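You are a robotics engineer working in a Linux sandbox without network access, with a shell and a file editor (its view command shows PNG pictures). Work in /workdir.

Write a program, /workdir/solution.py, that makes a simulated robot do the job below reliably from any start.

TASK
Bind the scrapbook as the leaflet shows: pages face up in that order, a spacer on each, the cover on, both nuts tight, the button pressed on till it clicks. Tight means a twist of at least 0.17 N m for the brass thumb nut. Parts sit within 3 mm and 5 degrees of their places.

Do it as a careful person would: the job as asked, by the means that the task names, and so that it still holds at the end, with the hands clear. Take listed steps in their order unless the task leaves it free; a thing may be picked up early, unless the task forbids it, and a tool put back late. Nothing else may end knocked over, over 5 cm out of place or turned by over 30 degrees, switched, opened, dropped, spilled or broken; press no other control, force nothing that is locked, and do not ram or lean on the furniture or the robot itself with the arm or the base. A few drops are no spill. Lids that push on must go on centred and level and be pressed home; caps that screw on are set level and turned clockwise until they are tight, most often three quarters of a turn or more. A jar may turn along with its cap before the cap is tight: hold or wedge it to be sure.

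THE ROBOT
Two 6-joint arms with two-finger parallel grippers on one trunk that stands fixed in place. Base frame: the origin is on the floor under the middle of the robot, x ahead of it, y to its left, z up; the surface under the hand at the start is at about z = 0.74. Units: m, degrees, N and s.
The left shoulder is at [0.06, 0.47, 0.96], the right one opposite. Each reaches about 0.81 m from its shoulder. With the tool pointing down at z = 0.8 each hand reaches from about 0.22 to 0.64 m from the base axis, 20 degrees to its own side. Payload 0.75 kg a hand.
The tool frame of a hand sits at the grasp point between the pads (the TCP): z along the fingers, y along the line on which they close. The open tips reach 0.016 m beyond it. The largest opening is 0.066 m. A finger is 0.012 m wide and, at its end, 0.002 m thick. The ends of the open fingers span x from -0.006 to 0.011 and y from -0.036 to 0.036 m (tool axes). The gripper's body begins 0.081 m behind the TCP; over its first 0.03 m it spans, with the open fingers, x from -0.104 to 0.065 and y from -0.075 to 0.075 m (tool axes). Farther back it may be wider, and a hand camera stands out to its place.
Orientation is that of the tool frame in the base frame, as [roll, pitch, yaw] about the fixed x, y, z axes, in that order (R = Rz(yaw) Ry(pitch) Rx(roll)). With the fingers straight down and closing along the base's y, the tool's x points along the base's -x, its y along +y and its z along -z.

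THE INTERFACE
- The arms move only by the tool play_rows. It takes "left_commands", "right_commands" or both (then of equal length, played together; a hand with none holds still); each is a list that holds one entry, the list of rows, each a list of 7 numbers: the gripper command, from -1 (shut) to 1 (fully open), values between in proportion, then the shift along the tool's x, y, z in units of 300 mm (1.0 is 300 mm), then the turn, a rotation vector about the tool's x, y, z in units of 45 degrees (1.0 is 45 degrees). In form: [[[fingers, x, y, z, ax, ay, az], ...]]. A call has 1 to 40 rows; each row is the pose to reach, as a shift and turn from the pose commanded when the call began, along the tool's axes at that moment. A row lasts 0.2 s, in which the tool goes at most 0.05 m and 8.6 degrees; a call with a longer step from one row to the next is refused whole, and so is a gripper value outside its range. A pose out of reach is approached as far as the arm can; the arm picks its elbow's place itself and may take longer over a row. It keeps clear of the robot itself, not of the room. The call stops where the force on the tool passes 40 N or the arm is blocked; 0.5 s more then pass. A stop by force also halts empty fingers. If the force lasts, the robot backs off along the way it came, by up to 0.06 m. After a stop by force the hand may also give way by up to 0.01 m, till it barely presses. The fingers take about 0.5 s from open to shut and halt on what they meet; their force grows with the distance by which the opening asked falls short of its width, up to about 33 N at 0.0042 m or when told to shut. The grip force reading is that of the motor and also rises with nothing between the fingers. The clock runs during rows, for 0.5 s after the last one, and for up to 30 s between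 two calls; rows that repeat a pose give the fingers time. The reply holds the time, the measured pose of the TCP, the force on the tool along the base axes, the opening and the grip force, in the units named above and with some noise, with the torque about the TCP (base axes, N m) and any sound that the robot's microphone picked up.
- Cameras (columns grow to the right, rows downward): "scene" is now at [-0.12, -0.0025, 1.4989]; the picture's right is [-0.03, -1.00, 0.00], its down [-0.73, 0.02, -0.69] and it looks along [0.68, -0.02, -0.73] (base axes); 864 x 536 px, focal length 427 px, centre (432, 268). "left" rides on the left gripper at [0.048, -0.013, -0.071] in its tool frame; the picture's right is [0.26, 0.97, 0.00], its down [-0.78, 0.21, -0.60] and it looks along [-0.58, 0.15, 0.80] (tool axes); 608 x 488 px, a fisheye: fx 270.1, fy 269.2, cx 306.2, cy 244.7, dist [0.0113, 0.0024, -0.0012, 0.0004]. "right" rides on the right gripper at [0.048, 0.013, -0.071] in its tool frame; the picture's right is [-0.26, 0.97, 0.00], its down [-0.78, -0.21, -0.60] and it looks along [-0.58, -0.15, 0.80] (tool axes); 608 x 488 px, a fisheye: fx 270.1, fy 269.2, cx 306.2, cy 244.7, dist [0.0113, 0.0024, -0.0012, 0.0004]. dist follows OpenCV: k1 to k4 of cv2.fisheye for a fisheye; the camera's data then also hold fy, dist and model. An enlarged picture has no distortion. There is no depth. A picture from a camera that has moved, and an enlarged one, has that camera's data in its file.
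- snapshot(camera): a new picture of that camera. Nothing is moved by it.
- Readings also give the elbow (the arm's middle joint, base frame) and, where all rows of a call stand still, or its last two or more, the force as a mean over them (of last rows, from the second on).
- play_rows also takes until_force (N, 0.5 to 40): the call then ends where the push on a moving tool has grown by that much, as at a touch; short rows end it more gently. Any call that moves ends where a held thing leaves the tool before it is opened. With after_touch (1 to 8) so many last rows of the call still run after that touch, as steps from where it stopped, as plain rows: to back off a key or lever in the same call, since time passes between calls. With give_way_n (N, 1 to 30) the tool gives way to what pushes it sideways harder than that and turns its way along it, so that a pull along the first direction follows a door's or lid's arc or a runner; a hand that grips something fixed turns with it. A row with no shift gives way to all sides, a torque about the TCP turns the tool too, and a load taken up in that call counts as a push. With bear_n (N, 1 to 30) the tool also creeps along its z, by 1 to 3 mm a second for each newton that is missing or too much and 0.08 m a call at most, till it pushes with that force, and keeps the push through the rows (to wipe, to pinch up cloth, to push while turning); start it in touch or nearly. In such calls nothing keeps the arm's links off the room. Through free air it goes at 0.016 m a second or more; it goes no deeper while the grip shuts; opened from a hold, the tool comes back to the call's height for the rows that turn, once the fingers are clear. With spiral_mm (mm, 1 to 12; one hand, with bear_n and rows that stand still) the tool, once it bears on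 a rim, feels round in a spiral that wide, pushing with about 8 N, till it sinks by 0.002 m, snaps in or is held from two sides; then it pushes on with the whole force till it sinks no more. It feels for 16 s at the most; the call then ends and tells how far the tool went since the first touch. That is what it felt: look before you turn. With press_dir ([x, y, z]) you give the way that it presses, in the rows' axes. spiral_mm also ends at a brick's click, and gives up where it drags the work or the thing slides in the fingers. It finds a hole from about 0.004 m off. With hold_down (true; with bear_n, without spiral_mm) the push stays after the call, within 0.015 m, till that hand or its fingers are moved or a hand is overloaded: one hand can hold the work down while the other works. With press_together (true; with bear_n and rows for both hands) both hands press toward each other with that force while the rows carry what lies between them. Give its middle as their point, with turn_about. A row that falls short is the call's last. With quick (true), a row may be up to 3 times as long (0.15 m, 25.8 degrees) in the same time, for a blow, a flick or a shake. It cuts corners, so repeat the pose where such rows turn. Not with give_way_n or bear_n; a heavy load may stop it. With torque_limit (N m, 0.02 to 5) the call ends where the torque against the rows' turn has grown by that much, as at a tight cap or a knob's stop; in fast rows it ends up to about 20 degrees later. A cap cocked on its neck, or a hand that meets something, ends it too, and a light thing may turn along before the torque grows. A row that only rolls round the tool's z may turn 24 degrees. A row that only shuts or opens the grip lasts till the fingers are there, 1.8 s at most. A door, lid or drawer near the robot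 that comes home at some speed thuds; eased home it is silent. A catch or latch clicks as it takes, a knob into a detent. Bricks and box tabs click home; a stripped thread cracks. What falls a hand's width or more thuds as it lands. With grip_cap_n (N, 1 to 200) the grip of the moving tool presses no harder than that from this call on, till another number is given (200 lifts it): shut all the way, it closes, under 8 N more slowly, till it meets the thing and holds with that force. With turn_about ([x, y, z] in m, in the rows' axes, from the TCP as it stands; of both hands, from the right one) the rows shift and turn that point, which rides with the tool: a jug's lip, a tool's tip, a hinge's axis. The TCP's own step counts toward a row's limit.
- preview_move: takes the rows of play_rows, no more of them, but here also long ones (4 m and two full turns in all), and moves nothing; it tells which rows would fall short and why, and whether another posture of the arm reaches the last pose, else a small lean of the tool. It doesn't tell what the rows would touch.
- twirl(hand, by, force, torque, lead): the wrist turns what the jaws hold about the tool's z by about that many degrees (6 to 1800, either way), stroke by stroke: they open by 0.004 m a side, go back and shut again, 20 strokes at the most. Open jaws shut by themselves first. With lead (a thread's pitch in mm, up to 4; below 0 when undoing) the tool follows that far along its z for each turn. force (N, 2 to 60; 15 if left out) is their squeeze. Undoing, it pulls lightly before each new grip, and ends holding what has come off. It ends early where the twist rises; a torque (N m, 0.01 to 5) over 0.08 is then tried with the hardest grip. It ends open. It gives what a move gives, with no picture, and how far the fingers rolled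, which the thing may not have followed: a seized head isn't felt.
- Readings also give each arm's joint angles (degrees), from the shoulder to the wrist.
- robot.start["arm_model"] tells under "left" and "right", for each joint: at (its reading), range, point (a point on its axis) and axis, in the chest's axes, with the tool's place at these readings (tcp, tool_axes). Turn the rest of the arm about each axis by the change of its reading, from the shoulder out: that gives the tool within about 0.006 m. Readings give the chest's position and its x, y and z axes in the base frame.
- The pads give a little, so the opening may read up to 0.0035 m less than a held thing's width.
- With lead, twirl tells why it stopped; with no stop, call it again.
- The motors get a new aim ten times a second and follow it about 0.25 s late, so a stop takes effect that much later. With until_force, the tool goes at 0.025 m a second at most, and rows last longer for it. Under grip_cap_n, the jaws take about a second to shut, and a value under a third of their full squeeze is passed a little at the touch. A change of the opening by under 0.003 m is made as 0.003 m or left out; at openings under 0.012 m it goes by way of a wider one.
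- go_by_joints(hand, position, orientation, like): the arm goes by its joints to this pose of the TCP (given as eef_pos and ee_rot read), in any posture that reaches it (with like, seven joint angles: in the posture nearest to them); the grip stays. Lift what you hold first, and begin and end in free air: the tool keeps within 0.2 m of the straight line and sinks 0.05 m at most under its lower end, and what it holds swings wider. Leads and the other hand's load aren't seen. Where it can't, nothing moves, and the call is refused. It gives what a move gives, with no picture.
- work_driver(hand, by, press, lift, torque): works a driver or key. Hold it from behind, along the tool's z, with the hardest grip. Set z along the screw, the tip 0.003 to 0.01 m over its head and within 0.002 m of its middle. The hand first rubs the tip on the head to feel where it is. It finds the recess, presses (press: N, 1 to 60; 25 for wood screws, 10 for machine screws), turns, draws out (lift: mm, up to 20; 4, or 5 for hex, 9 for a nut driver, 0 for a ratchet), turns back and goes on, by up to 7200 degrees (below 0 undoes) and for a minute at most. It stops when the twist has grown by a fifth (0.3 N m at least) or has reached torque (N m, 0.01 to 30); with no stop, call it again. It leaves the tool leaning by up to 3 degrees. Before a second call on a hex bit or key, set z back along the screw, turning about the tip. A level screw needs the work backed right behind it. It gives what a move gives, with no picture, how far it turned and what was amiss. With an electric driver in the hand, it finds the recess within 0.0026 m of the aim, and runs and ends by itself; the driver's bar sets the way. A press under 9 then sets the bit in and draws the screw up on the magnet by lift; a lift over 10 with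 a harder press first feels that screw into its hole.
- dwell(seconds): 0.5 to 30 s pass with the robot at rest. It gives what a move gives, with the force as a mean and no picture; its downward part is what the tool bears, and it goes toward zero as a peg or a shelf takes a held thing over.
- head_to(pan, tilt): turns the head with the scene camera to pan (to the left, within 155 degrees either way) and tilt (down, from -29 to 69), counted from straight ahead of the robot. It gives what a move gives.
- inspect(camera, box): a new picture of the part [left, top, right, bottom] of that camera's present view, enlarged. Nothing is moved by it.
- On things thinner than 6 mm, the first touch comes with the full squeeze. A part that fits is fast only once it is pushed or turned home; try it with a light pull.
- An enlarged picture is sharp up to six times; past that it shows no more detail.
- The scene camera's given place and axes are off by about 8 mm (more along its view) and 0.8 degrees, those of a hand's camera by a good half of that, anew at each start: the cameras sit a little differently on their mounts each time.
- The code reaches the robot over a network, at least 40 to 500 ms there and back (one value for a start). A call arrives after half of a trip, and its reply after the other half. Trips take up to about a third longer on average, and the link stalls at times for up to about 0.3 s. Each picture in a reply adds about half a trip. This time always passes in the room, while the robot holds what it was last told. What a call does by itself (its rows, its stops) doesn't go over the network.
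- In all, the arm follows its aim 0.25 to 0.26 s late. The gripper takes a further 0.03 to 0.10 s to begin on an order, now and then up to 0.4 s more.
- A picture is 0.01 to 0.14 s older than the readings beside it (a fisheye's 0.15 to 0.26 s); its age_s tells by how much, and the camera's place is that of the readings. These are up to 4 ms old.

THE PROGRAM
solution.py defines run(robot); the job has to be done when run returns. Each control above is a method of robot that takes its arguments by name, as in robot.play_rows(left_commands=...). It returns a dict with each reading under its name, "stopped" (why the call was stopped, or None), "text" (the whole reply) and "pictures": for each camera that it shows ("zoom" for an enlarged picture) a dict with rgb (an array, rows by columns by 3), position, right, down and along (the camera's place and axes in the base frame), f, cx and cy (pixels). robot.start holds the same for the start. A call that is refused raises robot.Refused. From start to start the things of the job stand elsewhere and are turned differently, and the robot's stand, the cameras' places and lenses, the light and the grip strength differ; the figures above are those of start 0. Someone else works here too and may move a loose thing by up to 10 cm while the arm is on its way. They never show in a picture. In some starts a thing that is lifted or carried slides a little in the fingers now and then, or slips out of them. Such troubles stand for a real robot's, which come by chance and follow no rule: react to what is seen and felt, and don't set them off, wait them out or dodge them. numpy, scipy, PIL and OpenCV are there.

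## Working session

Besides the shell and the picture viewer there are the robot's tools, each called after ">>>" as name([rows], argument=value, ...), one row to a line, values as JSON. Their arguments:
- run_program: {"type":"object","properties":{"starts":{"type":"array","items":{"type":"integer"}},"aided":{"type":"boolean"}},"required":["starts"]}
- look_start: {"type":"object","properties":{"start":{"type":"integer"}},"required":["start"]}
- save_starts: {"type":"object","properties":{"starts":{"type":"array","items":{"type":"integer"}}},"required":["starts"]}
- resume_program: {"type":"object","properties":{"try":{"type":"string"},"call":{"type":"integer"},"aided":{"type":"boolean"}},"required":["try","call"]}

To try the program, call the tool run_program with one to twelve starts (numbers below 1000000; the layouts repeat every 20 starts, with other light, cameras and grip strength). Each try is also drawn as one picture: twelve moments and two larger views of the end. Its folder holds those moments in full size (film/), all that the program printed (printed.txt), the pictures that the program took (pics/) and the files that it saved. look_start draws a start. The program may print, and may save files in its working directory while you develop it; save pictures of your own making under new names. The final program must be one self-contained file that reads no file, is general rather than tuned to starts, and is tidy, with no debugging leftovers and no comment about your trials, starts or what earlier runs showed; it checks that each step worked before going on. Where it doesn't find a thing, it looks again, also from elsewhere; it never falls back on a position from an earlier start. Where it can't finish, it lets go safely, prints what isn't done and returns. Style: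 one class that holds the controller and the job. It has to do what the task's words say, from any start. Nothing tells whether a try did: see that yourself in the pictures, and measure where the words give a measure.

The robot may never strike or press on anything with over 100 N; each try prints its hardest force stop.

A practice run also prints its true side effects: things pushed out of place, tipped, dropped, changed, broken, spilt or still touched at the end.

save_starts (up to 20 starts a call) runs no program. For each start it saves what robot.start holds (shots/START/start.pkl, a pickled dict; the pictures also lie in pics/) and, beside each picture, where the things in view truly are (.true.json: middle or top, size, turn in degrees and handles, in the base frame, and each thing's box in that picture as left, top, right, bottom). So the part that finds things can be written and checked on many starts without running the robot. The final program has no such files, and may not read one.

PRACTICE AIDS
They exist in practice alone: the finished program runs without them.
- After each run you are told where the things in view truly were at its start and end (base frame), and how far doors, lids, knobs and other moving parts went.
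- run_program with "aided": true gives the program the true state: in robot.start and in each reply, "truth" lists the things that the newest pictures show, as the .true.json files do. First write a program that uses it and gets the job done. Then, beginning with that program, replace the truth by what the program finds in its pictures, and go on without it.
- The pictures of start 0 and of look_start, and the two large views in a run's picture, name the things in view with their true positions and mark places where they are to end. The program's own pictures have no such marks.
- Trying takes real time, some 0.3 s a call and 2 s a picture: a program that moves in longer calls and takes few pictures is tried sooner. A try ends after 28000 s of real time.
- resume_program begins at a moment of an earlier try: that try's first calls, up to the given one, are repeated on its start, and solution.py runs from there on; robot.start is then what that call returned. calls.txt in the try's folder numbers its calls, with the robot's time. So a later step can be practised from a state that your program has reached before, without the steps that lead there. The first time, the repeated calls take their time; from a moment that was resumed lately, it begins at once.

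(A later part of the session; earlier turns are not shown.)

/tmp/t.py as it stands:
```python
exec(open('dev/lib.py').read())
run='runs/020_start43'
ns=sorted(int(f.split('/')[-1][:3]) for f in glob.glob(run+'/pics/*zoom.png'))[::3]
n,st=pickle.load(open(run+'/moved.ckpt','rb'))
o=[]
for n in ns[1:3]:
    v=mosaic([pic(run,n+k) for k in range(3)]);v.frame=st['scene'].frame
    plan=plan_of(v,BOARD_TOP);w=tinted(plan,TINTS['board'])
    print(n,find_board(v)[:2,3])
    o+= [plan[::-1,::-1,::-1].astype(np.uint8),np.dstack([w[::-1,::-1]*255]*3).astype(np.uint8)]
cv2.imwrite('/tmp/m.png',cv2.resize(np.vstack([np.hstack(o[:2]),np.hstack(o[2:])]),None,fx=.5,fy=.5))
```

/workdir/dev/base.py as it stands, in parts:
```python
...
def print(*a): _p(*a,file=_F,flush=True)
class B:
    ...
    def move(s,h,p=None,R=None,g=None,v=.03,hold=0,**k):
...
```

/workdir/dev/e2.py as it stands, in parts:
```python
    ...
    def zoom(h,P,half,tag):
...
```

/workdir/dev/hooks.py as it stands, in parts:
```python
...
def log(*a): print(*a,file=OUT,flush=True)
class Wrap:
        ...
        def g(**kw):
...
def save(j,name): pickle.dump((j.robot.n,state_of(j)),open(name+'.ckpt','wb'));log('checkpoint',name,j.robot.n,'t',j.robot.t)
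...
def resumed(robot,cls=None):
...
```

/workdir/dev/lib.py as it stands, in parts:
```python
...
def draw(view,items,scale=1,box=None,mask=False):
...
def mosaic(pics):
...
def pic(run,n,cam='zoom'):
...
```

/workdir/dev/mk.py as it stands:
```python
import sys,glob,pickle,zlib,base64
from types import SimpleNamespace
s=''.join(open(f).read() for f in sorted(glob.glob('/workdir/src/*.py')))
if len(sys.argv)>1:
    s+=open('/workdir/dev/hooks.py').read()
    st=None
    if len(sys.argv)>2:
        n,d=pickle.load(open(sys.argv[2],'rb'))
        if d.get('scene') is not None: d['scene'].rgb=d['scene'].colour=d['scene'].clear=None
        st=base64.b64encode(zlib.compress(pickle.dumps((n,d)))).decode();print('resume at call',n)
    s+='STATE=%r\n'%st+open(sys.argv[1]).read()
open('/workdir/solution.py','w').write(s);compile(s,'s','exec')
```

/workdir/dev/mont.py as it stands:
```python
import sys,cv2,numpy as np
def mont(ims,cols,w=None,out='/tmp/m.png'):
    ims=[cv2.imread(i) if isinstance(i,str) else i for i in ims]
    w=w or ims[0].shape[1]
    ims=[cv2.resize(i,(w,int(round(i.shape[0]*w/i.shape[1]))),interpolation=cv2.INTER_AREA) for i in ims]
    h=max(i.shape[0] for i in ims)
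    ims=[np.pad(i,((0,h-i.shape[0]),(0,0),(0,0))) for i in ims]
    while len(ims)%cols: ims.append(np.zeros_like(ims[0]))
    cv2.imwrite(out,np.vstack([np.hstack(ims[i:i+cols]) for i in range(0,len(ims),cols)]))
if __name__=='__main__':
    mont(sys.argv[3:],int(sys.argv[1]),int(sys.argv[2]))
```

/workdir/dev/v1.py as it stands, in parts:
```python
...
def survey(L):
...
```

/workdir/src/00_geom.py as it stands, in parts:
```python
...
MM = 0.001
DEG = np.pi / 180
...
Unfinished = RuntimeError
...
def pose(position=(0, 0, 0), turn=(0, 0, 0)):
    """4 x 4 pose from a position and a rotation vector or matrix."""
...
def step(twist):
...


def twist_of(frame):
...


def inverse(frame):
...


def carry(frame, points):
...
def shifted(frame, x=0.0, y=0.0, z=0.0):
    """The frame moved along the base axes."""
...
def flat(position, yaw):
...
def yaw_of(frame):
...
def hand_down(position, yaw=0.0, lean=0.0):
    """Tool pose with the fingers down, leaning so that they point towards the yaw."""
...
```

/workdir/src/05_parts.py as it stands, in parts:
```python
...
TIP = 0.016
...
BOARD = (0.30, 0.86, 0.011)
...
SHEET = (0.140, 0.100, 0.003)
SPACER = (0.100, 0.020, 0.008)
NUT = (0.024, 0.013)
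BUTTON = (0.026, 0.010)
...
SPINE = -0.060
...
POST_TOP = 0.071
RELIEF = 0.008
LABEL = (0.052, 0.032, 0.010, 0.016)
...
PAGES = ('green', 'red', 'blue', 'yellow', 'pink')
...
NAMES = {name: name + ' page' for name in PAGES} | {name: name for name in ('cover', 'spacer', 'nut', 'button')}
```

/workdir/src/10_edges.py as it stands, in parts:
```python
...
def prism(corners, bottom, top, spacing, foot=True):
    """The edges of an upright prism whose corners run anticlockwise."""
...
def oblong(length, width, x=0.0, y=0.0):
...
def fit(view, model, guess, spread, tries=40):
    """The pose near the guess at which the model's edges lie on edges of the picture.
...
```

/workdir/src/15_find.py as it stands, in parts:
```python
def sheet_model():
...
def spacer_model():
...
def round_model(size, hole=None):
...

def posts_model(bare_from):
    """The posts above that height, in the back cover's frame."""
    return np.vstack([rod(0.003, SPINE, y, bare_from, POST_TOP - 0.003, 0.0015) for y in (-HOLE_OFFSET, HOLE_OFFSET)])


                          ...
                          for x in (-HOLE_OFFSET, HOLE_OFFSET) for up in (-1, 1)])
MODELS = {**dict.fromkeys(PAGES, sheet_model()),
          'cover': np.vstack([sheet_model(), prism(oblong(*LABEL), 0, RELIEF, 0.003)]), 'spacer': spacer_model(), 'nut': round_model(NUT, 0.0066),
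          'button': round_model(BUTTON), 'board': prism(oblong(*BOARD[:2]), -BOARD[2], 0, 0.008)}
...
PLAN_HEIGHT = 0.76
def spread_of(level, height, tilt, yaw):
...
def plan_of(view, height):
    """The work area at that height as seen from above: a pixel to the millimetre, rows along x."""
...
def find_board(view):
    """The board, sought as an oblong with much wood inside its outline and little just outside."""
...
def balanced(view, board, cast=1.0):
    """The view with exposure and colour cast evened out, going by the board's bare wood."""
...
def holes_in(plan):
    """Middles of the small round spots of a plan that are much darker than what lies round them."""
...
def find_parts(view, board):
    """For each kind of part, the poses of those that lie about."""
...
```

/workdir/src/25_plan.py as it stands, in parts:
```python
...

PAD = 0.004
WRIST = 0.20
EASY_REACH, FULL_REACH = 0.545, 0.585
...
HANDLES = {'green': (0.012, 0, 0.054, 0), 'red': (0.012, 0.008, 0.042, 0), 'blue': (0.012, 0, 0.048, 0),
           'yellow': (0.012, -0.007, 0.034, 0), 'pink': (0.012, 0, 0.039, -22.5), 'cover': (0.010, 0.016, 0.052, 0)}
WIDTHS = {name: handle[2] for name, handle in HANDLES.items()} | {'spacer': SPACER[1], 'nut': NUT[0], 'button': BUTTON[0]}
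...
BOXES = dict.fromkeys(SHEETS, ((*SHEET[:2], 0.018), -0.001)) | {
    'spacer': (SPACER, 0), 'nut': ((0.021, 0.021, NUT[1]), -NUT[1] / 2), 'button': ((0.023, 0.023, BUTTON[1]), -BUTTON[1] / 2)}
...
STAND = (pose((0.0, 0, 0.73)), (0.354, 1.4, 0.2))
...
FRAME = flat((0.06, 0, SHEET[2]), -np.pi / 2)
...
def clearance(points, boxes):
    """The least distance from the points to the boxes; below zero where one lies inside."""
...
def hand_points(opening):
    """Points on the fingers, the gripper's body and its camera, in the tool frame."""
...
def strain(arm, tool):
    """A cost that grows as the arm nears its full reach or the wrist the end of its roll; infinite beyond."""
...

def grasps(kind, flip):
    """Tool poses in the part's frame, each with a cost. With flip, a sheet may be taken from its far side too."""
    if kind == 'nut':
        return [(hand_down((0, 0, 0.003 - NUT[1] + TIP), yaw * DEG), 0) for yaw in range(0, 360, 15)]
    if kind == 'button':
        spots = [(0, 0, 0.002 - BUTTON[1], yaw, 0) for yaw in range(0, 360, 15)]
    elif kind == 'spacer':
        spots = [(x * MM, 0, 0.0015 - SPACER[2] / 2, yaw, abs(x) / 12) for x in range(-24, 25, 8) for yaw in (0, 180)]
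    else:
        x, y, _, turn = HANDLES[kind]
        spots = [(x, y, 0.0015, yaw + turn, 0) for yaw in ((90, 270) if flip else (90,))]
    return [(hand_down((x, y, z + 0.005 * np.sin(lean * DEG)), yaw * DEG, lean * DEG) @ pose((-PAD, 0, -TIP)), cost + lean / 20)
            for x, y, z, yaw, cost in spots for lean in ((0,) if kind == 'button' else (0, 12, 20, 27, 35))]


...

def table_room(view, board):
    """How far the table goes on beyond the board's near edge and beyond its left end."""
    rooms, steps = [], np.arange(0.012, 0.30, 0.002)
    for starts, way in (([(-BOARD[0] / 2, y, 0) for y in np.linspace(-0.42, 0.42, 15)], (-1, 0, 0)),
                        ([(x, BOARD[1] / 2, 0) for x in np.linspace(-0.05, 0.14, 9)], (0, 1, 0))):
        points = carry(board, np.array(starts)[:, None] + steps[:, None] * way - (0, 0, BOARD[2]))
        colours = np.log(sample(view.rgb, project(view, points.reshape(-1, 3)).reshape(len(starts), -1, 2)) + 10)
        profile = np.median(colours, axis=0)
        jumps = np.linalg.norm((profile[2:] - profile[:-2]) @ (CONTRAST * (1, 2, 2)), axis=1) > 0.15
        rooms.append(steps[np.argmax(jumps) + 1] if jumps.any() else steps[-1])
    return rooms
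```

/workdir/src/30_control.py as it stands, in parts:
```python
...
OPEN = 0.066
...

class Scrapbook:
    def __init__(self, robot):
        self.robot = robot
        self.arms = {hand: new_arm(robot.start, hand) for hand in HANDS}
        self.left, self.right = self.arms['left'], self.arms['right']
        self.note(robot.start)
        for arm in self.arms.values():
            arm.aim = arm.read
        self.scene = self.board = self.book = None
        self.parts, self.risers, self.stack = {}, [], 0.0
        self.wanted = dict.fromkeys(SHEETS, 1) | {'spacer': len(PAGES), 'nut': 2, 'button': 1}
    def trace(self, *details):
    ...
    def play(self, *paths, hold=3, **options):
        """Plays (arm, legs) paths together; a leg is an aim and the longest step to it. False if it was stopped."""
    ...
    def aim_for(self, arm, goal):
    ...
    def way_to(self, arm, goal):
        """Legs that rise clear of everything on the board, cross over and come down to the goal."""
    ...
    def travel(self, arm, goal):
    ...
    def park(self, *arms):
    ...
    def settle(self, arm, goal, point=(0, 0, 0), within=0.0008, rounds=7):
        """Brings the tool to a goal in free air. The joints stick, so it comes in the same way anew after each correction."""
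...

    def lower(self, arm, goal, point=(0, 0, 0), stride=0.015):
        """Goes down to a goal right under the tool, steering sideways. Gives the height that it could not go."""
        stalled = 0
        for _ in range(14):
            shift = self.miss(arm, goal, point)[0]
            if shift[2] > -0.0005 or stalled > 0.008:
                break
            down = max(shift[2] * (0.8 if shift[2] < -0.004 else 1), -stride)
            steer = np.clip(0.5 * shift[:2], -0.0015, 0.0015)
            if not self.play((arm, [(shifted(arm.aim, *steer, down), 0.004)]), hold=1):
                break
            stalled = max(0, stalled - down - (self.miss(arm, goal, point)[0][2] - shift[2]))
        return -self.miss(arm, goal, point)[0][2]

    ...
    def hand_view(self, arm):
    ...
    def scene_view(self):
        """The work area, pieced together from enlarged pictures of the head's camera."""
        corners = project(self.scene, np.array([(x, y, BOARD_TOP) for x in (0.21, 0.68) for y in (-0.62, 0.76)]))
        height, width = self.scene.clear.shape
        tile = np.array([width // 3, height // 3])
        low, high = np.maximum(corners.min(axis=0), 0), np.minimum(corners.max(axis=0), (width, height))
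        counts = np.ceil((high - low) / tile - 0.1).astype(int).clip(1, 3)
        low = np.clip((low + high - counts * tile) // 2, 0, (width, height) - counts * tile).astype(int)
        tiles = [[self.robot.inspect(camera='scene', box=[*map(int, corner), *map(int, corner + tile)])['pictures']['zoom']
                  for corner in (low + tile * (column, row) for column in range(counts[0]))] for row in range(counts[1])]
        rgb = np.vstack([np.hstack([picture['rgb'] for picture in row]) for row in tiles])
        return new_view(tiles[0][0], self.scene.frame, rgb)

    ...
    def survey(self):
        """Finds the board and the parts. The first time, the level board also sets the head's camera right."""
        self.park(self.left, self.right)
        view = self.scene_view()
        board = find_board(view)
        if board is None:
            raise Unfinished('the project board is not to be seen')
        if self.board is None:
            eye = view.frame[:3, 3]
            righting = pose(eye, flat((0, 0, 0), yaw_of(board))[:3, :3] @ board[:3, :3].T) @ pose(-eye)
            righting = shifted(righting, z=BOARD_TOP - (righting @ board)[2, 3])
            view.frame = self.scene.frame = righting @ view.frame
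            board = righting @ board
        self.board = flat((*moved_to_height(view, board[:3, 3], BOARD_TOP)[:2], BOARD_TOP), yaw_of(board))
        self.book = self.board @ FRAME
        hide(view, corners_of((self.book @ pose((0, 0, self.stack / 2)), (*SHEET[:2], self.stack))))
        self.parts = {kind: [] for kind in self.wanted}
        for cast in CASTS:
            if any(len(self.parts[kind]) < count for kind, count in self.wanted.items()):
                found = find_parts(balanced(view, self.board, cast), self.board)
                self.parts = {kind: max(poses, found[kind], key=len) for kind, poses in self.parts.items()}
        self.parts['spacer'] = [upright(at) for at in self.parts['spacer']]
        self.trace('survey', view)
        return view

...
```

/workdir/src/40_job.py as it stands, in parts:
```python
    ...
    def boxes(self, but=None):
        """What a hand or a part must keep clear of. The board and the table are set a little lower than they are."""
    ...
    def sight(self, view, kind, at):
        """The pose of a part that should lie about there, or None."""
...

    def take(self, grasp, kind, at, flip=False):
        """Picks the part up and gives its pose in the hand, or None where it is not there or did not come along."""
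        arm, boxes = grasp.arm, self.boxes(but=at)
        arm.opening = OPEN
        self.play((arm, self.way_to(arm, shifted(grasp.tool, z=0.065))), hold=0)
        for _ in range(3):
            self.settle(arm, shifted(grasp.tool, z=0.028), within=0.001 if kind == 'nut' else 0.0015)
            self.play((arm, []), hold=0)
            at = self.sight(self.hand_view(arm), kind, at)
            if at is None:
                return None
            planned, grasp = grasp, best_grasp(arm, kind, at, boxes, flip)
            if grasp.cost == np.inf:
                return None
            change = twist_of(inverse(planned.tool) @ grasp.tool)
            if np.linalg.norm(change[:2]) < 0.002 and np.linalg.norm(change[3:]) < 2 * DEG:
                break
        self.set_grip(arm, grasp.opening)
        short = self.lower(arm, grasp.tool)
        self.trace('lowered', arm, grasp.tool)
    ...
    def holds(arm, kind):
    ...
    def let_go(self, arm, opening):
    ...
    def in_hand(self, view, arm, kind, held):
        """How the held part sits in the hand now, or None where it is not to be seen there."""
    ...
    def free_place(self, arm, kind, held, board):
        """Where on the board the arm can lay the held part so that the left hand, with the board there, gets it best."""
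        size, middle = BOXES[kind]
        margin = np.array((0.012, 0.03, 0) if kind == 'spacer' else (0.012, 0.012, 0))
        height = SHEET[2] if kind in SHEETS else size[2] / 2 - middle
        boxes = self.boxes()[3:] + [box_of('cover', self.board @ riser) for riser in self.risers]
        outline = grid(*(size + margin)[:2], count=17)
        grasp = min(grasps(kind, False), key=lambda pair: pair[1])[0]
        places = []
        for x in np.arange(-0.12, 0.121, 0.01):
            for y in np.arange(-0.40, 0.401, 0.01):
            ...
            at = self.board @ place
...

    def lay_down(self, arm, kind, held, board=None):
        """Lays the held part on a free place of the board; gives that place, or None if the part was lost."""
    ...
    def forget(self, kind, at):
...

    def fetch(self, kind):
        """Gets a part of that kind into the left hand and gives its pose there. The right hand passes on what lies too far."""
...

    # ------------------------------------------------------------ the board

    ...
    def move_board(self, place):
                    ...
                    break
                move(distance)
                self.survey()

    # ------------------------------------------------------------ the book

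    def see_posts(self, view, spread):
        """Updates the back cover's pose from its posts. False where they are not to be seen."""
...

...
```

```bash
cd /workdir && cat > dev/ed.py <<'E'
"""usage in a script: from ed import *; sub('15',old,new); cut('40',start,end,new)"""
import glob
def _p(k): return glob.glob(f'/workdir/src/{k}*.py')[0] if len(k)==2 else k
def sub(k,old,new,n=1):
    p=_p(k);s=open(p).read()
    if s.count(old)<1 or (n and s.count(old)!=n): print('!! sub failed',k,s.count(old),old[:70]);return
    open(p,'w').write(s.replace(old,new))
def cut(k,start,end,new):
    p=_p(k);s=open(p).read()
    if start not in s or (end and end not in s[s.index(start):]): print('!! cut failed',k,start[:50]);return
    a=s.index(start);b=s.index(end,a) if end else len(s)
    open(p,'w').write(s[:a]+new+s[b:])
E
PYTHONPATH=dev python3 - <<'E'
from ed import *
cut('15',"MODELS = {","\n\n# ----",'''MODELS = dict.fromkeys(PAGES, sheet_model()) | {
    'cover': np.vstack([sheet_model(), prism(oblong(*LABEL), 0, RELIEF, 0.003)]), 'spacer': spacer_model(),
    'nut': round_model(NUT, 0.0066), 'button': round_model(BUTTON), 'board': board_model()}
''')
sub('15','def posts_model(','''def board_model():
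    """The board's outline, in which the short ends count as much as the long sides."""
    outline = prism(oblong(*BOARD[:2]), -BOARD[2], 0, 0.004)
    return outline[(np.abs(outline[:, 3]) > 0.5) | (np.arange(len(outline)) % 3 == 0)]


def posts_model(''')
cut('25',"def grasps(","def table_room",'''def grasps(kind, final):
    """Tool poses in the part's frame, each with a cost. The final ones are those that suit setting it in the book."""
    if kind == 'nut' and final:
        return [(hand_down((0, 0, 0.003 - NUT[1] + TIP), yaw * DEG) @ pose((-NUT_PAD, 0, 0)), 0) for yaw in range(0, 360, 15)]
    if kind in ('nut', 'button'):
        spots = [(0, 0, 0.002 - BOXES[kind][0][2], yaw, 0) for yaw in range(0, 360, 15)]
    elif kind == 'spacer':
        spots = [(x * MM, 0, 0.0015 - SPACER[2] / 2, yaw, abs(x) / 12) for x in range(-24, 25, 8) for yaw in (0, 180)]
    else:
        x, y, _, turn = HANDLES[kind]
        spots = [(x, y, 0.0015, yaw + turn, 0) for yaw in ((90,) if final else (90, 270))]
    leans = (0,) if kind == 'button' and final else (0, 12, 20, 27, 35)
    return [(hand_down((x, y, z + 0.005 * np.sin(lean * DEG)), yaw * DEG, lean * DEG) @ pose((-PAD, 0, -TIP)), cost + lean / 20)
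            for x, y, z, yaw, cost in spots for lean in leans]


def best_grasp(arm, kind, at, boxes, seats=()):
    """The cheapest way for the arm to take the part and, if there are seats, to set it in one. None costs infinitely."""
    best = Record(cost=np.inf, arm=arm, seats=seats)
    for opening in (WIDTHS[kind] + 0.014, WIDTHS[kind] + 0.008):
        points = hand_points(min(opening, OPEN))
        for grasp, cost in grasps(kind, len(seats) > 0):
            tool = at @ grasp
            cost += strain(arm, tool) + 60 * (WIDTHS[kind] + 0.014 - opening)
            cost += min((2 * strain(arm, seat @ grasp) for seat in seats), default=0)
            if cost < best.cost:
                room = clearance(carry(tool, points), boxes)
                cost += 1000 * max(0, 0.004 - room) if room > -0.002 else np.inf
                if cost < best.cost:
                    best = Record(cost=cost, tool=tool, opening=opening, arm=arm, seats=seats)
    return best


''')
sub('25',"PAD = 0.004\n","PAD, NUT_PAD = 0.004, 0.001\n")
sub('30',"def lower(self, arm, goal, point=(0, 0, 0), stride=0.015):","def lower(self, arm, goal, point=(0, 0, 0), stride=0.015, play=0.0):")
sub('30',"steer = np.clip(0.5 * shift[:2], -0.0015, 0.0015)","steer = np.clip(0.5 * (shift[:2] - np.clip(shift[:2], -play, play)), -0.0015, 0.0015)")
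sub('30',"        self.book = self.board @ FRAME\n","        self.book = self.board @ FRAME if self.book is None else self.book\n")
sub('30',"for y in (-0.62, 0.76)]","for y in (-0.62, 0.68)]")
sub('30',"\n\nclass Scrapbook:","""# Where the left hand looks at the book from: x and y in the book's frame, and lean.
BOOK_LOOKOUTS = [(0.0, -0.015, 12), (-0.03, 0.0, 12), (-0.06, -0.02, 20), (-0.06, 0.0, 12), (-0.09, -0.01, 0)]
SEARCH = np.array([(0, 0), (0, 0), (0, 1.5), (0, -1.5), (1.5, 0), (-1.5, 0)]) * MM


class Scrapbook:""")
sub('40',"        book = self.board @ FRAME\n        boxes = [STAND","        book = self.book\n        boxes = [STAND")
sub('40',"def take(self, grasp, kind, at, flip=False):","def take(self, grasp, kind, at):")
sub('40',"best_grasp(arm, kind, at, boxes, flip)","best_grasp(arm, kind, at, boxes, grasp.seats)")
sub('40',"                move(distance)\n","                move(distance)\n                self.book = None\n")
sub('40',"grasp = min(grasps(kind, False), key","grasp = min(grasps(kind, True), key")
cut('40',"    def fetch(","    # ------------------------------------------------------------ the board",'''    def fetch(self, kind, seats):
        """Gets a part into the left hand, fit for one of the seats, and gives its pose there.

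        A part that lies too far or awkwardly for that is first laid somewhere better, by either hand.
        """
        for _ in range(8):
            choices = [(best_grasp(arm, kind, at, self.boxes(but=at), targets), at) for at in self.parts[kind]
                       for arm, targets in ((self.left, seats), (self.left, ()), (self.right, ()))]
            if choices:
                grasp, at = min(choices, key=lambda pair: pair[0].cost + (0 if pair[0].seats else 5))
                self.trace('fetch', kind, at[:3, 3] * 1e3, np.array([g.cost for g, a in choices]))
                arm = grasp.arm
                self.park(self.right if arm is self.left else self.left)
                held = self.take(grasp, kind, at) if grasp.cost < np.inf else None
                if held is not None:
                    self.forget(kind, at)
                    if grasp.seats:
                        return held
                    if self.lay_down(arm, kind, held) is not None:
                        continue
            self.survey()
        raise Unfinished(f'the {NAMES[kind]} could not be picked up')

''')
cut('40',"    def see_posts",None,'''    def locate_book(self):
        """Measures the back cover and its posts closely, with the left hand's camera from several sides."""
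        arm, found = self.left, []
        model = np.vstack([posts_model(0.002), prism(oblong(*SHEET[:2]), 0, 0, 0.006, foot=False)])
        for x, y, lean in BOOK_LOOKOUTS:
            self.travel(arm, self.book @ hand_down((x, y, POST_TOP + 0.045), np.pi / 2, lean * DEG))
            view = self.hand_view(arm)
            seen = fit(view, model, self.book, spread_of(2, 1, 0.3, 1), 100)
            self.trace('posts', view, model, self.book, seen)
            self.trace('posts', view, posts_model(0.002), seen.at, fit(view, posts_model(0.002), seen.at, spread_of(0.7, 0.1, 0.1, 0.3)))
            if seen.share > 0.7:
                found.append(twist_of(inverse(self.book @ pose((SPINE, 0, 0))) @ seen.at @ pose((SPINE, 0, 0))))
        if len(found) < 2:
            raise Unfinished('the back cover with its posts is not to be seen')
        self.book = self.book @ pose((SPINE, 0, 0)) @ step(np.median(found, axis=0) * (1, 1, 1, 0, 0, 1)) @ pose((-SPINE, 0, 0))

    def seats(self, kind):
        """The poses in which the next part of that kind may lie on the stack."""
        if kind == 'spacer':
            return [self.book @ flat((SPINE, 0, self.stack + SPACER[2] / 2), yaw) for yaw in (-np.pi / 2, np.pi / 2)]
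        return [self.book @ pose((0, 0, self.stack + SHEET[2]))]

    def hover(self, kind, held, goal, point):
        """Settles the held part at the goal, with the point exact. Gives how it sits in the hand, or None if lost."""
        arm = self.left
        self.play((arm, self.way_to(arm, shifted(goal @ inverse(held), z=0.035))))
        for attempt in range(4):
            before, held = held, self.in_hand(self.hand_view(arm), arm, kind, held) if self.holds(arm, kind) else None
            if held is None or attempt and np.linalg.norm((carry(held, point) - carry(before, point))[:2]) < 0.0007:
                break
            self.settle(arm, goal @ inverse(held), carry(held, point), within=0.0006)
            self.trace('settled', arm, goal @ inverse(held), carry(held, point))
            self.play((arm, []), hold=0)
        return held

    def thread(self, kind, held):
        """Lowers the held sheet or spacer over the posts and leaves it on the stack. False if that did not work."""
        arm = self.left
        seat = min(self.seats(kind), key=lambda seat: strain(arm, seat @ inverse(held)))
        thickness, holes = (SPACER[2], (0, 0, 0)) if kind == 'spacer' else (SHEET[2], (SPINE, 0, 0))
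        tips = POST_TOP - self.stack
        for x, y in SEARCH:
            aimed = shifted(seat, x, y)
            held = self.hover(kind, held, shifted(aimed, z=tips + 0.010), holes)
            if held is None:
                return False
            self.lower(arm, shifted(aimed, z=tips + 0.002) @ inverse(held), carry(held, holes))
            self.trace('at tips', arm, shifted(aimed, z=tips + 0.002) @ inverse(held), carry(held, holes))
            short = self.lower(arm, shifted(aimed, z=tips - 0.009) @ inverse(held), carry(held, holes), stride=0.005, play=0.0005)
            self.trace('threaded', arm, shifted(aimed, z=tips - 0.009) @ inverse(held), carry(held, holes))
            now = self.in_hand(self.hand_view(arm), arm, kind, held)
            if now is not None and short < 0.003 and abs((self.tool(arm) @ (now - held) @ (*holes, 1))[2]) < 0.003:
                break
            self.play((arm, [(shifted(arm.aim, z=0.03), 0.005)]), hold=0)
        else:
            return False
        self.lower(arm, shifted(seat, z=0.001) @ inverse(held), carry(held, holes), play=0.001)
        self.trace('seated', arm, shifted(seat, z=0.001) @ inverse(held), carry(held, holes))
        self.let_go(arm, WIDTHS[kind] + 0.012)
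        arm.opening = OPEN
        self.play((arm, [(self.aim_for(arm, shifted(seat, 0.01, 0, max(tips, 0.02) + 0.025) @ inverse(held)), 0.02)]))
        found = self.sight(self.hand_view(arm), kind, seat)
        self.stack += thickness
        self.wanted[kind] -= 1
        return found is not None
''')
E
python3 dev/v1.py 40 43 44 45 47 49 52 55 57 58 | cut -c1-80; python3 /tmp/t.py; cut -c1-150 runs/021_start43/out.txt | tail -16
cat > dev/e9.py <<'E'
def run(robot):
    j=resumed(robot);j.book=None;j.survey()
    j.locate_book();log('book',j.book[:3,3]*1e3,yaw_of(j.book)/DEG)
    for i,k in enumerate([k for p in PAGES for k in (p,'spacer')]+['cover']):
        held=j.fetch(k,j.seats(k));ok=j.thread(k,held);log('thread',k,ok)
        if not ok: break
        save(j,'p%d'%i)
    j.survey();save(j,'stack')
E
python3 dev/mk.py dev/e9.py runs/021_start43/moved.ckpt
```

```text
40   sheets mean [ 0.02  0.65  0.6  -0.17  0.36] max [0.77 1.15 1.61 0.32 0.49] 
43   sheets mean [ 0.06  0.5   0.69 -0.08  0.27] max [0.79 0.93 1.84 0.38 0.41] 
44   sheets mean [-0.04  0.37  0.67 -0.07  0.31] max [0.93 0.92 1.8  0.3  0.39] 
45   sheets mean [ 0.24  0.54  0.29 -0.12  0.39] max [1.15 1.05 1.67 0.29 0.54] 
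47   sheets mean [ 0.13  0.34  0.53 -0.05  0.34] max [0.69 0.86 1.57 0.29 0.48] 
49   sheets mean [-0.14  0.22  0.82 -0.08  0.29] max [0.93 0.94 1.77 0.45 0.44] 
52   sheets mean [-0.02  0.26  0.76 -0.06  0.29] max [0.7  0.7  1.71 0.28 0.41] 
55   sheets mean [ 0.07  0.29  0.67 -0.08  0.28] max [0.89 0.95 1.82 0.29 0.46] 
57   sheets mean [ 0.04  0.52  0.55 -0.14  0.31] max [1.27 1.09 2.13 0.27 0.4 ] 
58   sheets mean [ 0.06  0.47  0.65 -0.09  0.32] max [0.87 1.08 1.9  0.31 0.42] 
116 [0.44 0.23]
139 [0.44 0.23]
60   draw l miss [ 1.1 -0.1  1.3] [-0.7  0.8 -3.1] [ -8.7 -25.6   0.7] F [12. 14. -1.] gap 0.0 D 374
60   draw r miss [-1.2  7.   1.4] [0.9 1.1 3.9] [-19.2  30.9  -3.5] F [ 16. -12.  -0.] gap 0.0 D 383
67 survey t 127 [434.6  26.6] 0.6 gr1 re1 bl1 ye1 pi1 co1 sp5 nu2 bu1 
74   push r miss [  1.1 127.    1.9] [ 0.4 -0.4  1.6] [-2.2 18.1 -3.7] F [-10.  -9.   8.] gap 0.0 D 398
75   push r miss [  0.9 127.4   2. ] [ 0.8 -0.7  3. ] [-2.8 43.1 -2.9] F [-12. -19.  11.] gap 0.0 D 398
76   push r miss [ -5.4 111.6   2. ] [0.9 0.2 2.7] [-11.   52.2  -2.1] F [-10. -25.  19.] gap 0.0 D 403
77   push r miss [ 5.8 56.   1.7] [-0.3 -0.1 -1.6] [-7.  21.7 -1.5] F [-3. -9.  3.] gap 0.0 D 405
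78   push r miss [ 2.6 52.1  1.9] [ 0.6 -1.2  0.9] [-7.7 42.7 -0.9] F [-15. -21.  12.] gap 0.0 D 412
79   push r miss [-4.6 33.3  1.6] [ 0.5 -0.2  1.3] [-15.8  49.1  -0.3] F [ -6. -18.   5.] gap 0.0 D 420
80   push r miss [  9.1 -17.3   1.6] [ 0.1  0.  -1.8] [-8.6 23.7  0.4] F [ -6. -12.   2.] gap 0.0 D 426
85 survey t 158 [430.  170.7] 0.2 gr1 re1 bl1 ye1 pi1 co1 sp4 nu2 bu1 
93   push l miss [  1.2 -24.    2.4] [-0.3  0.2 -2. ] [  1.4 -15.2   4.2] F [ 8. 11.  0.] gap 0.0 D 416
94   push l miss [  5.2 -16.4   1.9] [-0.7  0.2 -2.4] [  5.2 -31.4   4.6] F [ 5. 17. -0.] gap 0.0 D 408
95   push l miss [2.  4.3 2.1] [-0.4 -0.1 -0.6] [  4.2 -27.1   5.5] F [ 2. 13. -1.] gap 0.0 D 406
100 survey t 189 [430.5 137.8] 0.2 gr1 re1 bl1 ye1 pi1 co1 sp4 nu2 bu1 
checkpoint moved 100 t 189.2
resume at call 100
```

>>> resume_program(try="021_start43", call=100)

```text
start 43: the program crashed; ended at 692 s after 366 calls; force stops 0; side effects: none; picture: runs/022_start43/film.png
truly, at the start (base frame, m): green leaf page middle [0.56, 0.38, 0.763], turned -90.0 degrees; spacer strip middle [0.41, -0.12, 0.755], turned -88.0 degrees; red heart page middle [0.56, 0.21, 0.763], turned -90.0 degrees; spacer strip middle [0.41, -0.175, 0.755], turned -93.0 degrees; blue domino page middle [0.41, 0.38, 0.763], turned -90.0 degrees; spacer strip middle [0.41, -0.23, 0.755], turned -90.0 degrees; yellow house page middle [0.56, -0.15, 0.763], turned -90.0 degrees; spacer strip middle [0.433, -0.398, 0.755], turned 15.0 degrees; pink tile page middle [0.41, 0.21, 0.763], turned -90.0 degrees; spacer strip middle [0.352, -0.375, 0.755], turned -28.0 degrees; black front cover middle [0.56, -0.32, 0.763], turned -90.0 degrees; brass thumb nut middle [0.455, -0.022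, 0.757], turned -143.0 degrees; brass thumb nut middle [0.395, -0.07, 0.757], turned -102.0 degrees; orange cover button middle [0.391, 0.102, 0.756], turned 16.0 degrees; glue book project board middle [0.485, 0.03, 0.749], turned -90.0 degrees; back cover with posts middle [0.545, 0.03, 0.788], turned -90.0 degrees
truly, at the end (base frame, m): green leaf page middle [0.502, 0.137, 0.76], turned -90.0 degrees; spacer strip middle [0.504, 0.197, 0.762], turned -90.0 degrees; red heart page middle [0.503, 0.139, 0.771], turned -90.0 degrees; spacer strip middle [0.503, 0.199, 0.773], turned -90.0 degrees; blue domino page middle [0.504, 0.138, 0.782], turned -90.0 degrees; spacer strip middle [0.373, -0.125, 0.755], turned -90.0 degrees; yellow house page middle [0.519, -0.046, 0.763], turned -90.0 degrees; spacer strip middle [0.397, -0.299, 0.754], turned 16.0 degrees; pink tile page middle [0.373, 0.311, 0.763], turned -90.0 degrees; spacer strip middle [0.342, -0.004, 0.755], turned -119.0 degrees; black front cover middle [0.519, -0.215, 0.763], turned -90.0 degrees; brass thumb nut middle [0.415, 0.081, 0.757], turned -143.0 degrees; brass thumb nut middle [0.358, 0.034, 0.757], turned -102.0 degrees; orange cover button middle [0.35, 0.211, 0.756], turned 19.0 degrees
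Traceback (most recent call last):
  File "solution.py", line 1323, in run
    held=j.fetch(k,j.seats(k));ok=j.thread(k,held);log('thread',k,ok)
  File "solution.py", line 1124, in fetch
    held = self.take(grasp, kind, at) if grasp.cost < np.inf else None
           ~~~~~~~~~^^^^^^^^^^^^^^^^^
  File "solution.py", line 1025, in take
    self.play((arm, self.way_to(arm, shifted(grasp.tool, z=0.065))), hold=0)
    ~~~~~~~~~^^^^^^^^^^^^^^^^^^^^^^^^^^^^^^^^^^^^^^^^^^^^^^^^^^^^^^^^^^^^^^^
  File "solution.py", line 854, in play
    self.note(self.robot.play_rows(**rows, **options))
              ~~~~~~~~~~~~~~~~~~~~^^^^^^^^^^^^^^^^^^^
  File "solution.py", line 1281, in g
    rep=f(**kw);s.n+=1;s.t=rep.get('t',s.t)
Refused: 5.071682499028379 is not a number from -5 to 5
```

```bash
cd /workdir && cat runs/022_start43/out.txt | grep -v "checkp\|at tips\|shut" | cut -c1-125
```

```text
103 survey t 0 [430.5 137.7] 0.2 gr1 re1 bl1 ye1 pi1 co1 sp4 nu2 bu1 
105   posts  sh 0.99 n 253 at [490.3 139.  754.1] d [-0.2  1.   0.1] [-0.1 -0.  -0. ]
105   posts  sh 1.00 n 176 at [490.1 139.1 754.1] d [-0.1  0.2 -0. ] [ 0.   0.  -0.2]
107   posts  sh 0.97 n 242 at [490.3 138.8 754. ] d [-0.2  0.8  0. ] [-0.2 -0.1 -0.1]
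107   posts  sh 0.98 n 172 at [490.1 139.  754. ] d [-0.2  0.3 -0. ] [-0.   0.  -0.4]
109   posts  sh 0.99 n 250 at [490.4 138.9 753.9] d [-0.1  0.9 -0.1] [-0.1  0.1 -0.1]
109   posts  sh 1.00 n 170 at [490.8 139.  753.9] d [ 0.4  0.1 -0. ] [ 0.   0.  -0.1]
111   posts  sh 0.96 n 245 at [490.2 138.8 753.9] d [-0.3  0.9 -0.1] [-0.1 -0.1 -0.1]
111   posts  sh 0.97 n 170 at [490.2 138.9 753.9] d [ 0.   0.1 -0. ] [ 0.   0.  -0.1]
113   posts  sh 0.97 n 248 at [490.5 138.8 753.7] d [-0.   0.9 -0.3] [-0.  -0.   0.1]
113   posts  sh 0.95 n 167 at [491.1 138.7 753.7] d [ 0.6 -0.1  0. ] [ 0.  -0.   0.2]
book [490.3 138.8 753.8] -89.83808973738883
113   fetch green [507.6 480.6 761.9] [0.8 0.  inf]
118   sight green sh 0.98 n 131 at [507.1 480.7 761.4] d [-0.4  0.1 -0.5] [-0.1  0.2 -0. ]
122   lowered l miss [0.8 1.  0.7] [0.  0.4 0.2]  F [-1. -1.  3.] gap 66.0 D 417
126   held green sh 0.87 n 105 at [491.  142.1 874.4] d [-0.1  0.2  0.1] [0.2 0.  0.4]
128   settled l miss [-0.6 -0.  -0.4] [0.  0.3 0.1]  F [ 0. -0.  2.] gap 53.2 D 532
130   held green sh 0.91 n 110 at [490.6 138.8 838. ] d [-0. -0. -0.] [ 0. -0.  0.]
135   threaded l miss [0.5 0.7 0.7] [-0.   0.2  0. ]  F [-0.  0.  3.] gap 53.2 D 529
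136   held green sh 0.93 n 112 at [489.7 138.3 818.2] d [-0.1  0.2  0.1] [-0.2  0.1 -0. ]
142   seated l miss [ 0.8  0.6 -0.4] [-0.   0.2  0. ]  F [-1.  1.  4.] gap 53.2 D 524
146   sight green sh 0.96 n 157 at [489.2 138.6 758.2] d [-1.1 -0.3  1.4] [-0.   0.1 -0.2]
thread green True
146   fetch spacer [359.8 -17.5 755. ] [inf inf 0.1 4.1 3.9 0.1 1.3 1.2 0.7 inf inf 0.1]
150   sight spacer sh 0.95 n 145 at [359.7 -16.7 754.7] d [-0.1  0.8 -0.3] [ 2.   0.1 -0.1]
155   sight spacer sh 0.98 n 117 at [359.6 -16.6 754.9] d [-0.1  0.1  0.2] [-0.8  0.1  0. ]
159   lowered l miss [0.3 0.  0.1] [-1.4  0.1  0.1]  F [-5.  9.  3.] gap 34.0 D 550
163   held spacer sh 0.84 n 79 at [487.5 200.7 857.9] d [0.  0.5 0.6] [-0.7  0.2 -0.2]
168   settled l miss [-0.3 -0.2 -0.7] [ 0.5 -0.1 -0.1]  F [ 1. -1.  3.] gap 18.8 D 469
170   held spacer sh 0.80 n 78 at [490.4 199.1 839.2] d [ 0.  0. -0.] [ 0.1 -0.   0. ]
174   threaded l miss [ 0.5  0.9 -0.4] [ 0.3 -0.2 -0.1]  F [-0.  0.  3.] gap 18.8 D 467
175   held spacer sh 0.90 n 87 at [489.5 197.8 820.4] d [-0.1 -0.   0.2] [-0.   0.  -0.1]
181   seated l miss [ 0.2  1.1 -0.4] [ 0.3 -0.1 -0.2]  F [0. 1. 6.] gap 18.8 D 463
185   sight spacer sh 0.82 n 98 at [490.  197.  762.4] d [-0.2 -1.8  1.6] [ 0.  -0.5 -0.1]
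thread spacer True
185   fetch red [507.5 311.5 761.3] [0.9 0.1 inf]
189   sight red sh 0.98 n 117 at [506.7 311.5 761.4] d [-0.8 -0.   0.1] [-0.   0.3  0. ]
193   lowered l miss [0.4 1.5 0.4] [ 0.2 -0.3  0.2]  F [ 0. -0.  4.] gap 55.8 D 460
197   held red sh 0.99 n 101 at [489.4 140.2 868.8] d [0.  0.3 0.4] [-0.1 -0.5 -0.1]
202   settled l miss [0.5 0.  0.8] [-0.1 -0.3 -0.3]  F [ 3. -3.  1.] gap 39.6 D 544
204   held red sh 0.99 n 101 at [490.1 138.8 836.8] d [ 0. -0. -0.] [-0. -0. -0.]
211   threaded l miss [0.5 0.3 0.5] [ 0.2  0.1 -0.2]  F [ 1. -1.  2.] gap 39.6 D 539
212   held red sh 0.94 n 96 at [490.  138.7 818.6] d [-0.1  0.2  0.1] [-0.2  0.1  0. ]
217   seated l miss [ 0.1  0.7 -0.2] [ 0.3  0.1 -0.2]  F [-3.  2.  3.] gap 39.6 D 535
221   sight red sh 0.92 n 131 at [490.6 138.4 769.3] d [ 0.2 -0.5  1.4] [0.1 0.2 0.1]
thread red True
221   fetch spacer [360.6 -72.2 755. ] [inf inf 0.1 4.1 3.9 0.1 inf inf 0.1]
226   sight spacer sh 0.95 n 145 at [360.8 -71.4 754.4] d [ 0.2  0.8 -0.6] [ 2.4  0.  -0.2]
231   sight spacer sh 0.97 n 116 at [360.6 -71.4 754.8] d [-0.2 -0.   0.4] [-1.1  0.2  0. ]
235   lowered l miss [ 1.1 -0.7  0. ] [-1.7  0.3  0.3]  F [-4. 11.  3.] gap 33.6 D 571
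239   held spacer sh 0.91 n 89 at [485.5 200.3 860.5] d [0.  0.6 0.5] [ 0.   0.2 -0.3]
243   settled l miss [0.  0.3 0.4] [0.2 0.  0.1]  F [ 0. -0.  2.] gap 18.8 D 425
245   held spacer sh 0.90 n 88 at [490.1 198.6 838.2] d [ 0.1  0.  -0. ] [-0.1 -0.1 -0.1]
251   threaded l miss [0.4 0.1 0.2] [0.3 0.1 0.3]  F [0. 0. 3.] gap 18.8 D 422
252   held spacer sh 0.86 n 84 at [489.7 198.7 819.7] d [-0.  -0.   0.1] [ 0.2 -0.  -0. ]
256   seated l miss [-0.2  0.4 -0.4] [0.3 0.2 0.3]  F [-0. -0.  3.] gap 18.8 D 421
260   sight spacer sh 0.77 n 79 at [489.1 198.5 773.7] d [-1.  -0.3  1.9] [0.2 0.4 0. ]
thread spacer True
260   fetch blue [359.3 480.3 761.5] [0.8 0.  inf]
265   sight blue sh 1.00 n 132 at [359.2 480.1 761.7] d [-0.1 -0.1  0.2] [-0.1  0.  -0. ]
269   lowered l miss [ 0.   0.5 -0.4] [-0.1  0.  -0.1]  F [ 1. -0.  3.] gap 61.8 D 272
273   held blue sh 0.97 n 116 at [493.  143.8 873. ] d [-0.1  0.3 -0. ] [ 0.1 -0.   0.1]
277   settled l miss [-0.4 -0.5  0.4] [-0.2 -0.1  0.1]  F [ 3. -2.  1.] gap 46.8 D 536
279   held blue sh 0.97 n 117 at [490.5 139.4 837.1] d [-0.  0.  0.] [-0.  0.  0.]
285   threaded l miss [ 0.1  0.2 -0.3] [0.1 0.2 0.1]  F [ 1. -1.  2.] gap 46.8 D 532
286   held blue sh 0.92 n 110 at [490.1 138.6 819.3] d [0. 0. 0.] [-0.  0. -0.]
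290   seated l miss [-0.5  1.1 -0.2] [0.2 0.3 0.1]  F [1. 0. 4.] gap 46.8 D 528
294   sight blue sh 0.92 n 134 at [490.6 137.7 779.7] d [ 0.3 -1.1  0.9] [ 0.2  0.  -0.1]
thread blue True
294   fetch spacer [ 305.7 -270.7  755. ] [inf inf 0.1 inf inf 0.1]
300   sight spacer sh 1.00 n 145 at [ 306.4 -269.7  754.7] d [ 0.7  1.  -0.3] [-1.1 -2.7  0.1]
303   sight spacer sh 0.92 n 133 at [ 306.6 -269.9  754.7] d [ 0.2 -0.2 -0.1] [-0.7 -2.4  0. ]
306   sight spacer sh 0.90 n 131 at [ 306.7 -269.7  754.1] d [ 0.1  0.1 -0.6] [-0.7 -2.   0. ]
312   lowered r miss [ 0.7  0.9 -0.5] [-0.1 -2.5 -0.2]  F [-8. -6. 14.] gap 28.0 D 328
316   held spacer sh 0.84 n 58 at [329.8  -2.  818.1] d [0.1 0.3 2.5] [ 2.8  0.9 -0.2]
323   fetch spacer [331.1  -2.7 755. ] [inf inf 0.1 1.  0.8 1.3]
334   sight spacer sh 0.99 n 115 at [330.   -4.8 755.4] d [-1.1 -2.1  0.4] [-0.2  0.2  0.6]
343   sight spacer sh 1.00 n 135 at [329.5  -5.2 754.9] d [-0.5 -0.4 -0.5] [-0.2  0.4 -0. ]
350   lowered l miss [  8.  -83.  -42.1] [ 3.5 -1.6 26.3]  F [ 1. -1.  3.] gap 33.8 D 473
357 survey t 559 [430.5 137.8] 0.2 gr0 re0 bl1 ye1 pi1 co1 sp2 nu2 bu1 
357   fetch spacer [329.7  -5.  755. ] [0.9 0.8 0.9 inf inf 0.1]
367   sight spacer sh 0.95 n 144 at [329.5  -5.  754.4] d [-0.2  0.  -0.6] [-0.2  0.9  0.1]
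370   lowered l miss [ -72.7 -108.1 -124.8] [ 3.6 -0.  20.3]  F [ 3. -3.  1.] gap 33.8 D 516
376 survey t 581 [430.5 137.8] 0.2 gr0 re0 bl1 ye1 pi1 co1 sp2 nu2 bu1 
376   fetch spacer [329.7  -5.  755. ] [inf inf 0.1 1.  0.8 0.9]
386   sight spacer sh 0.98 n 116 at [329.3  -5.9 753.5] d [-0.4 -0.9 -1.5] [-2.1  0.8 -0. ]
396   sight spacer sh 0.94 n 136 at [328.9  -6.3 752.1] d [-0.4 -0.4 -1.4] [-1.7  1.3  0. ]
406   sight spacer sh 0.96 n 25 at [330.1  -6.3 753.9] d [ 1.2 -0.   1.9] [ 0.1 -1.1  0.1]
411 survey t 620 [430.5 137.8] 0.2 gr0 re0 bl1 ye1 pi1 co1 sp2 nu2 bu1 
411   fetch spacer [329.7  -5.  755. ] [inf inf 0.1 0.9 0.8 0.9]
421   sight spacer sh 0.00 n 0 at [329.7  -5.  755. ] d [0. 0. 0.] [0. 0. 0.]
426 survey t 638 [430.6 137.4] 0.3 gr0 re0 bl1 ye1 pi1 co1 sp2 nu2 bu1 
426   fetch spacer [329.7  -5.  755. ] [inf inf 0.1 1.  0.8 0.9]
436   sight spacer sh 0.91 n 78 at [330.3  -4.8 754.8] d [ 0.6  0.2 -0.3] [ 0.7 -0.1 -0.1]
446   sight spacer sh 0.00 n 0 at [330.3  -4.8 754.8] d [0. 0. 0.] [0. 0. 0.]
452 survey t 674 [430.5 137.8] 0.2 gr0 re0 bl1 ye1 pi1 co1 sp2 nu2 bu1 
452   fetch spacer [329.7  -5.  755. ] [inf inf 0.1 0.9 0.7 0.9]
462   sight spacer sh 0.00 n 0 at [329.7  -5.  755. ] d [0. 0. 0.] [0. 0. 0.]
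465 survey t 686 [430.6 137.6] 0.2 gr0 re0 bl1 ye1 pi1 co1 sp2 nu2 bu1 
465   fetch spacer [329.7  -5.  755. ] [inf inf 0.1 0.9 0.8 0.9]
```

```bash
cd /workdir && head -3 runs/022_start43/calls.txt | cut -c1-300; sed -n 322,352p runs/022_start43/calls.txt | cut -c1-220; rm -f /tmp/m.png; cd runs/022_start43; python3 ../../dev/mont.py 3 500 d300_sight*.jpg d334_sight*.jpg d343_sight*.jpg  d367_sight*.jpg d406_sight*.jpg d421_sight*.jpg
```

```text
1 4.0 s play_rows
2 5.1 s head_to
3 5.2 s snapshot
322 515.9 s play_rows
323 517.4 s play_rows
324 523.0 s play_rows
325 526.9 s play_rows
326 529.1 s play_rows
327 529.8 s play_rows
328 530.6 s play_rows
329 531.4 s play_rows
330 532.1 s play_rows
331 532.9 s play_rows
332 533.6 s play_rows
333 534.4 s play_rows
334 534.5 s snapshot
335 535.3 s play_rows
336 536.1 s play_rows
337 537.0 s play_rows
338 537.7 s play_rows
339 538.5 s play_rows
340 539.2 s play_rows
341 540.0 s play_rows
342 540.8 s play_rows
343 540.9 s snapshot
344 542.5 s play_rows
345 544.1 s play_rows
346 545.6 s play_rows
347 547.2 s play_rows
348 548.8 s play_rows
349 550.3 s play_rows
350 551.5 s play_rows
351 552.9 s play_rows
352 554.7 s play_rows
```

View /tmp/m.png

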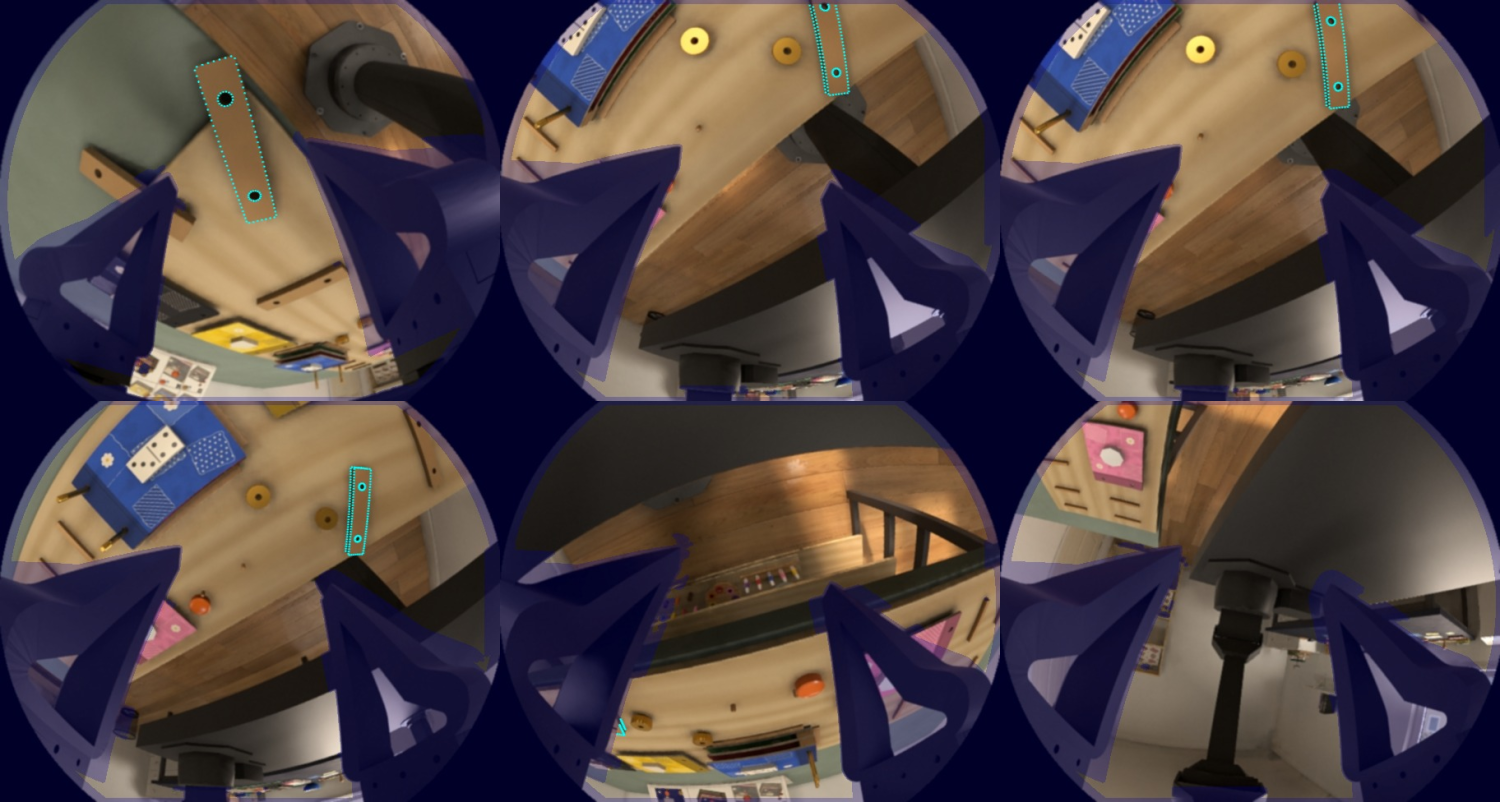

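```bash
cd /workdir && cat > /tmp/t.py <<'E'
exec(open('dev/lib.py').read())
run='runs/022_start43'
ns=sorted(int(f.split('/')[-1][:3]) for f in glob.glob(run+'/pics/*zoom.png'))[::3]
n,st=pickle.load(open(run+'/p0.ckpt','rb'))
n=ns[0]
v=mosaic([pic(run,n+k) for k in range(3)]);v.frame=st['scene'].frame;b=find_board(v);v=balanced(v,b)
plan=plan_of(v,PLAN_HEIGHT);H=holes_in(plan);print([h*1e3 for h in H if h[1]<-.2])
P=find_parts(v,b);print(len(P['spacer']))
cv2.imwrite('/tmp/m.png',draw(v,[(MODELS['spacer'],a) for a in P['spacer']],3,(1450,180,1850,420)))
E
python3 /tmp/t.py
```

```text
[array([ 379.25, -273.25]), array([ 319. , -243.5]), array([ 291.5, -297. ]), array([ 388.5, -325.5]), array([ 506.5, -213. ]), array([ 505.3, -246.6]), array([ 494.05, -245.35]), array([ 265.75, -616.25]), array([ 260.5, -335. ]), array([ 252.5, -423. ]), array([ 245.12, -420.95]), array([ 239.3, -419.9]), array([ 232., -411.]), array([ 228.5, -313. ])]
4
```

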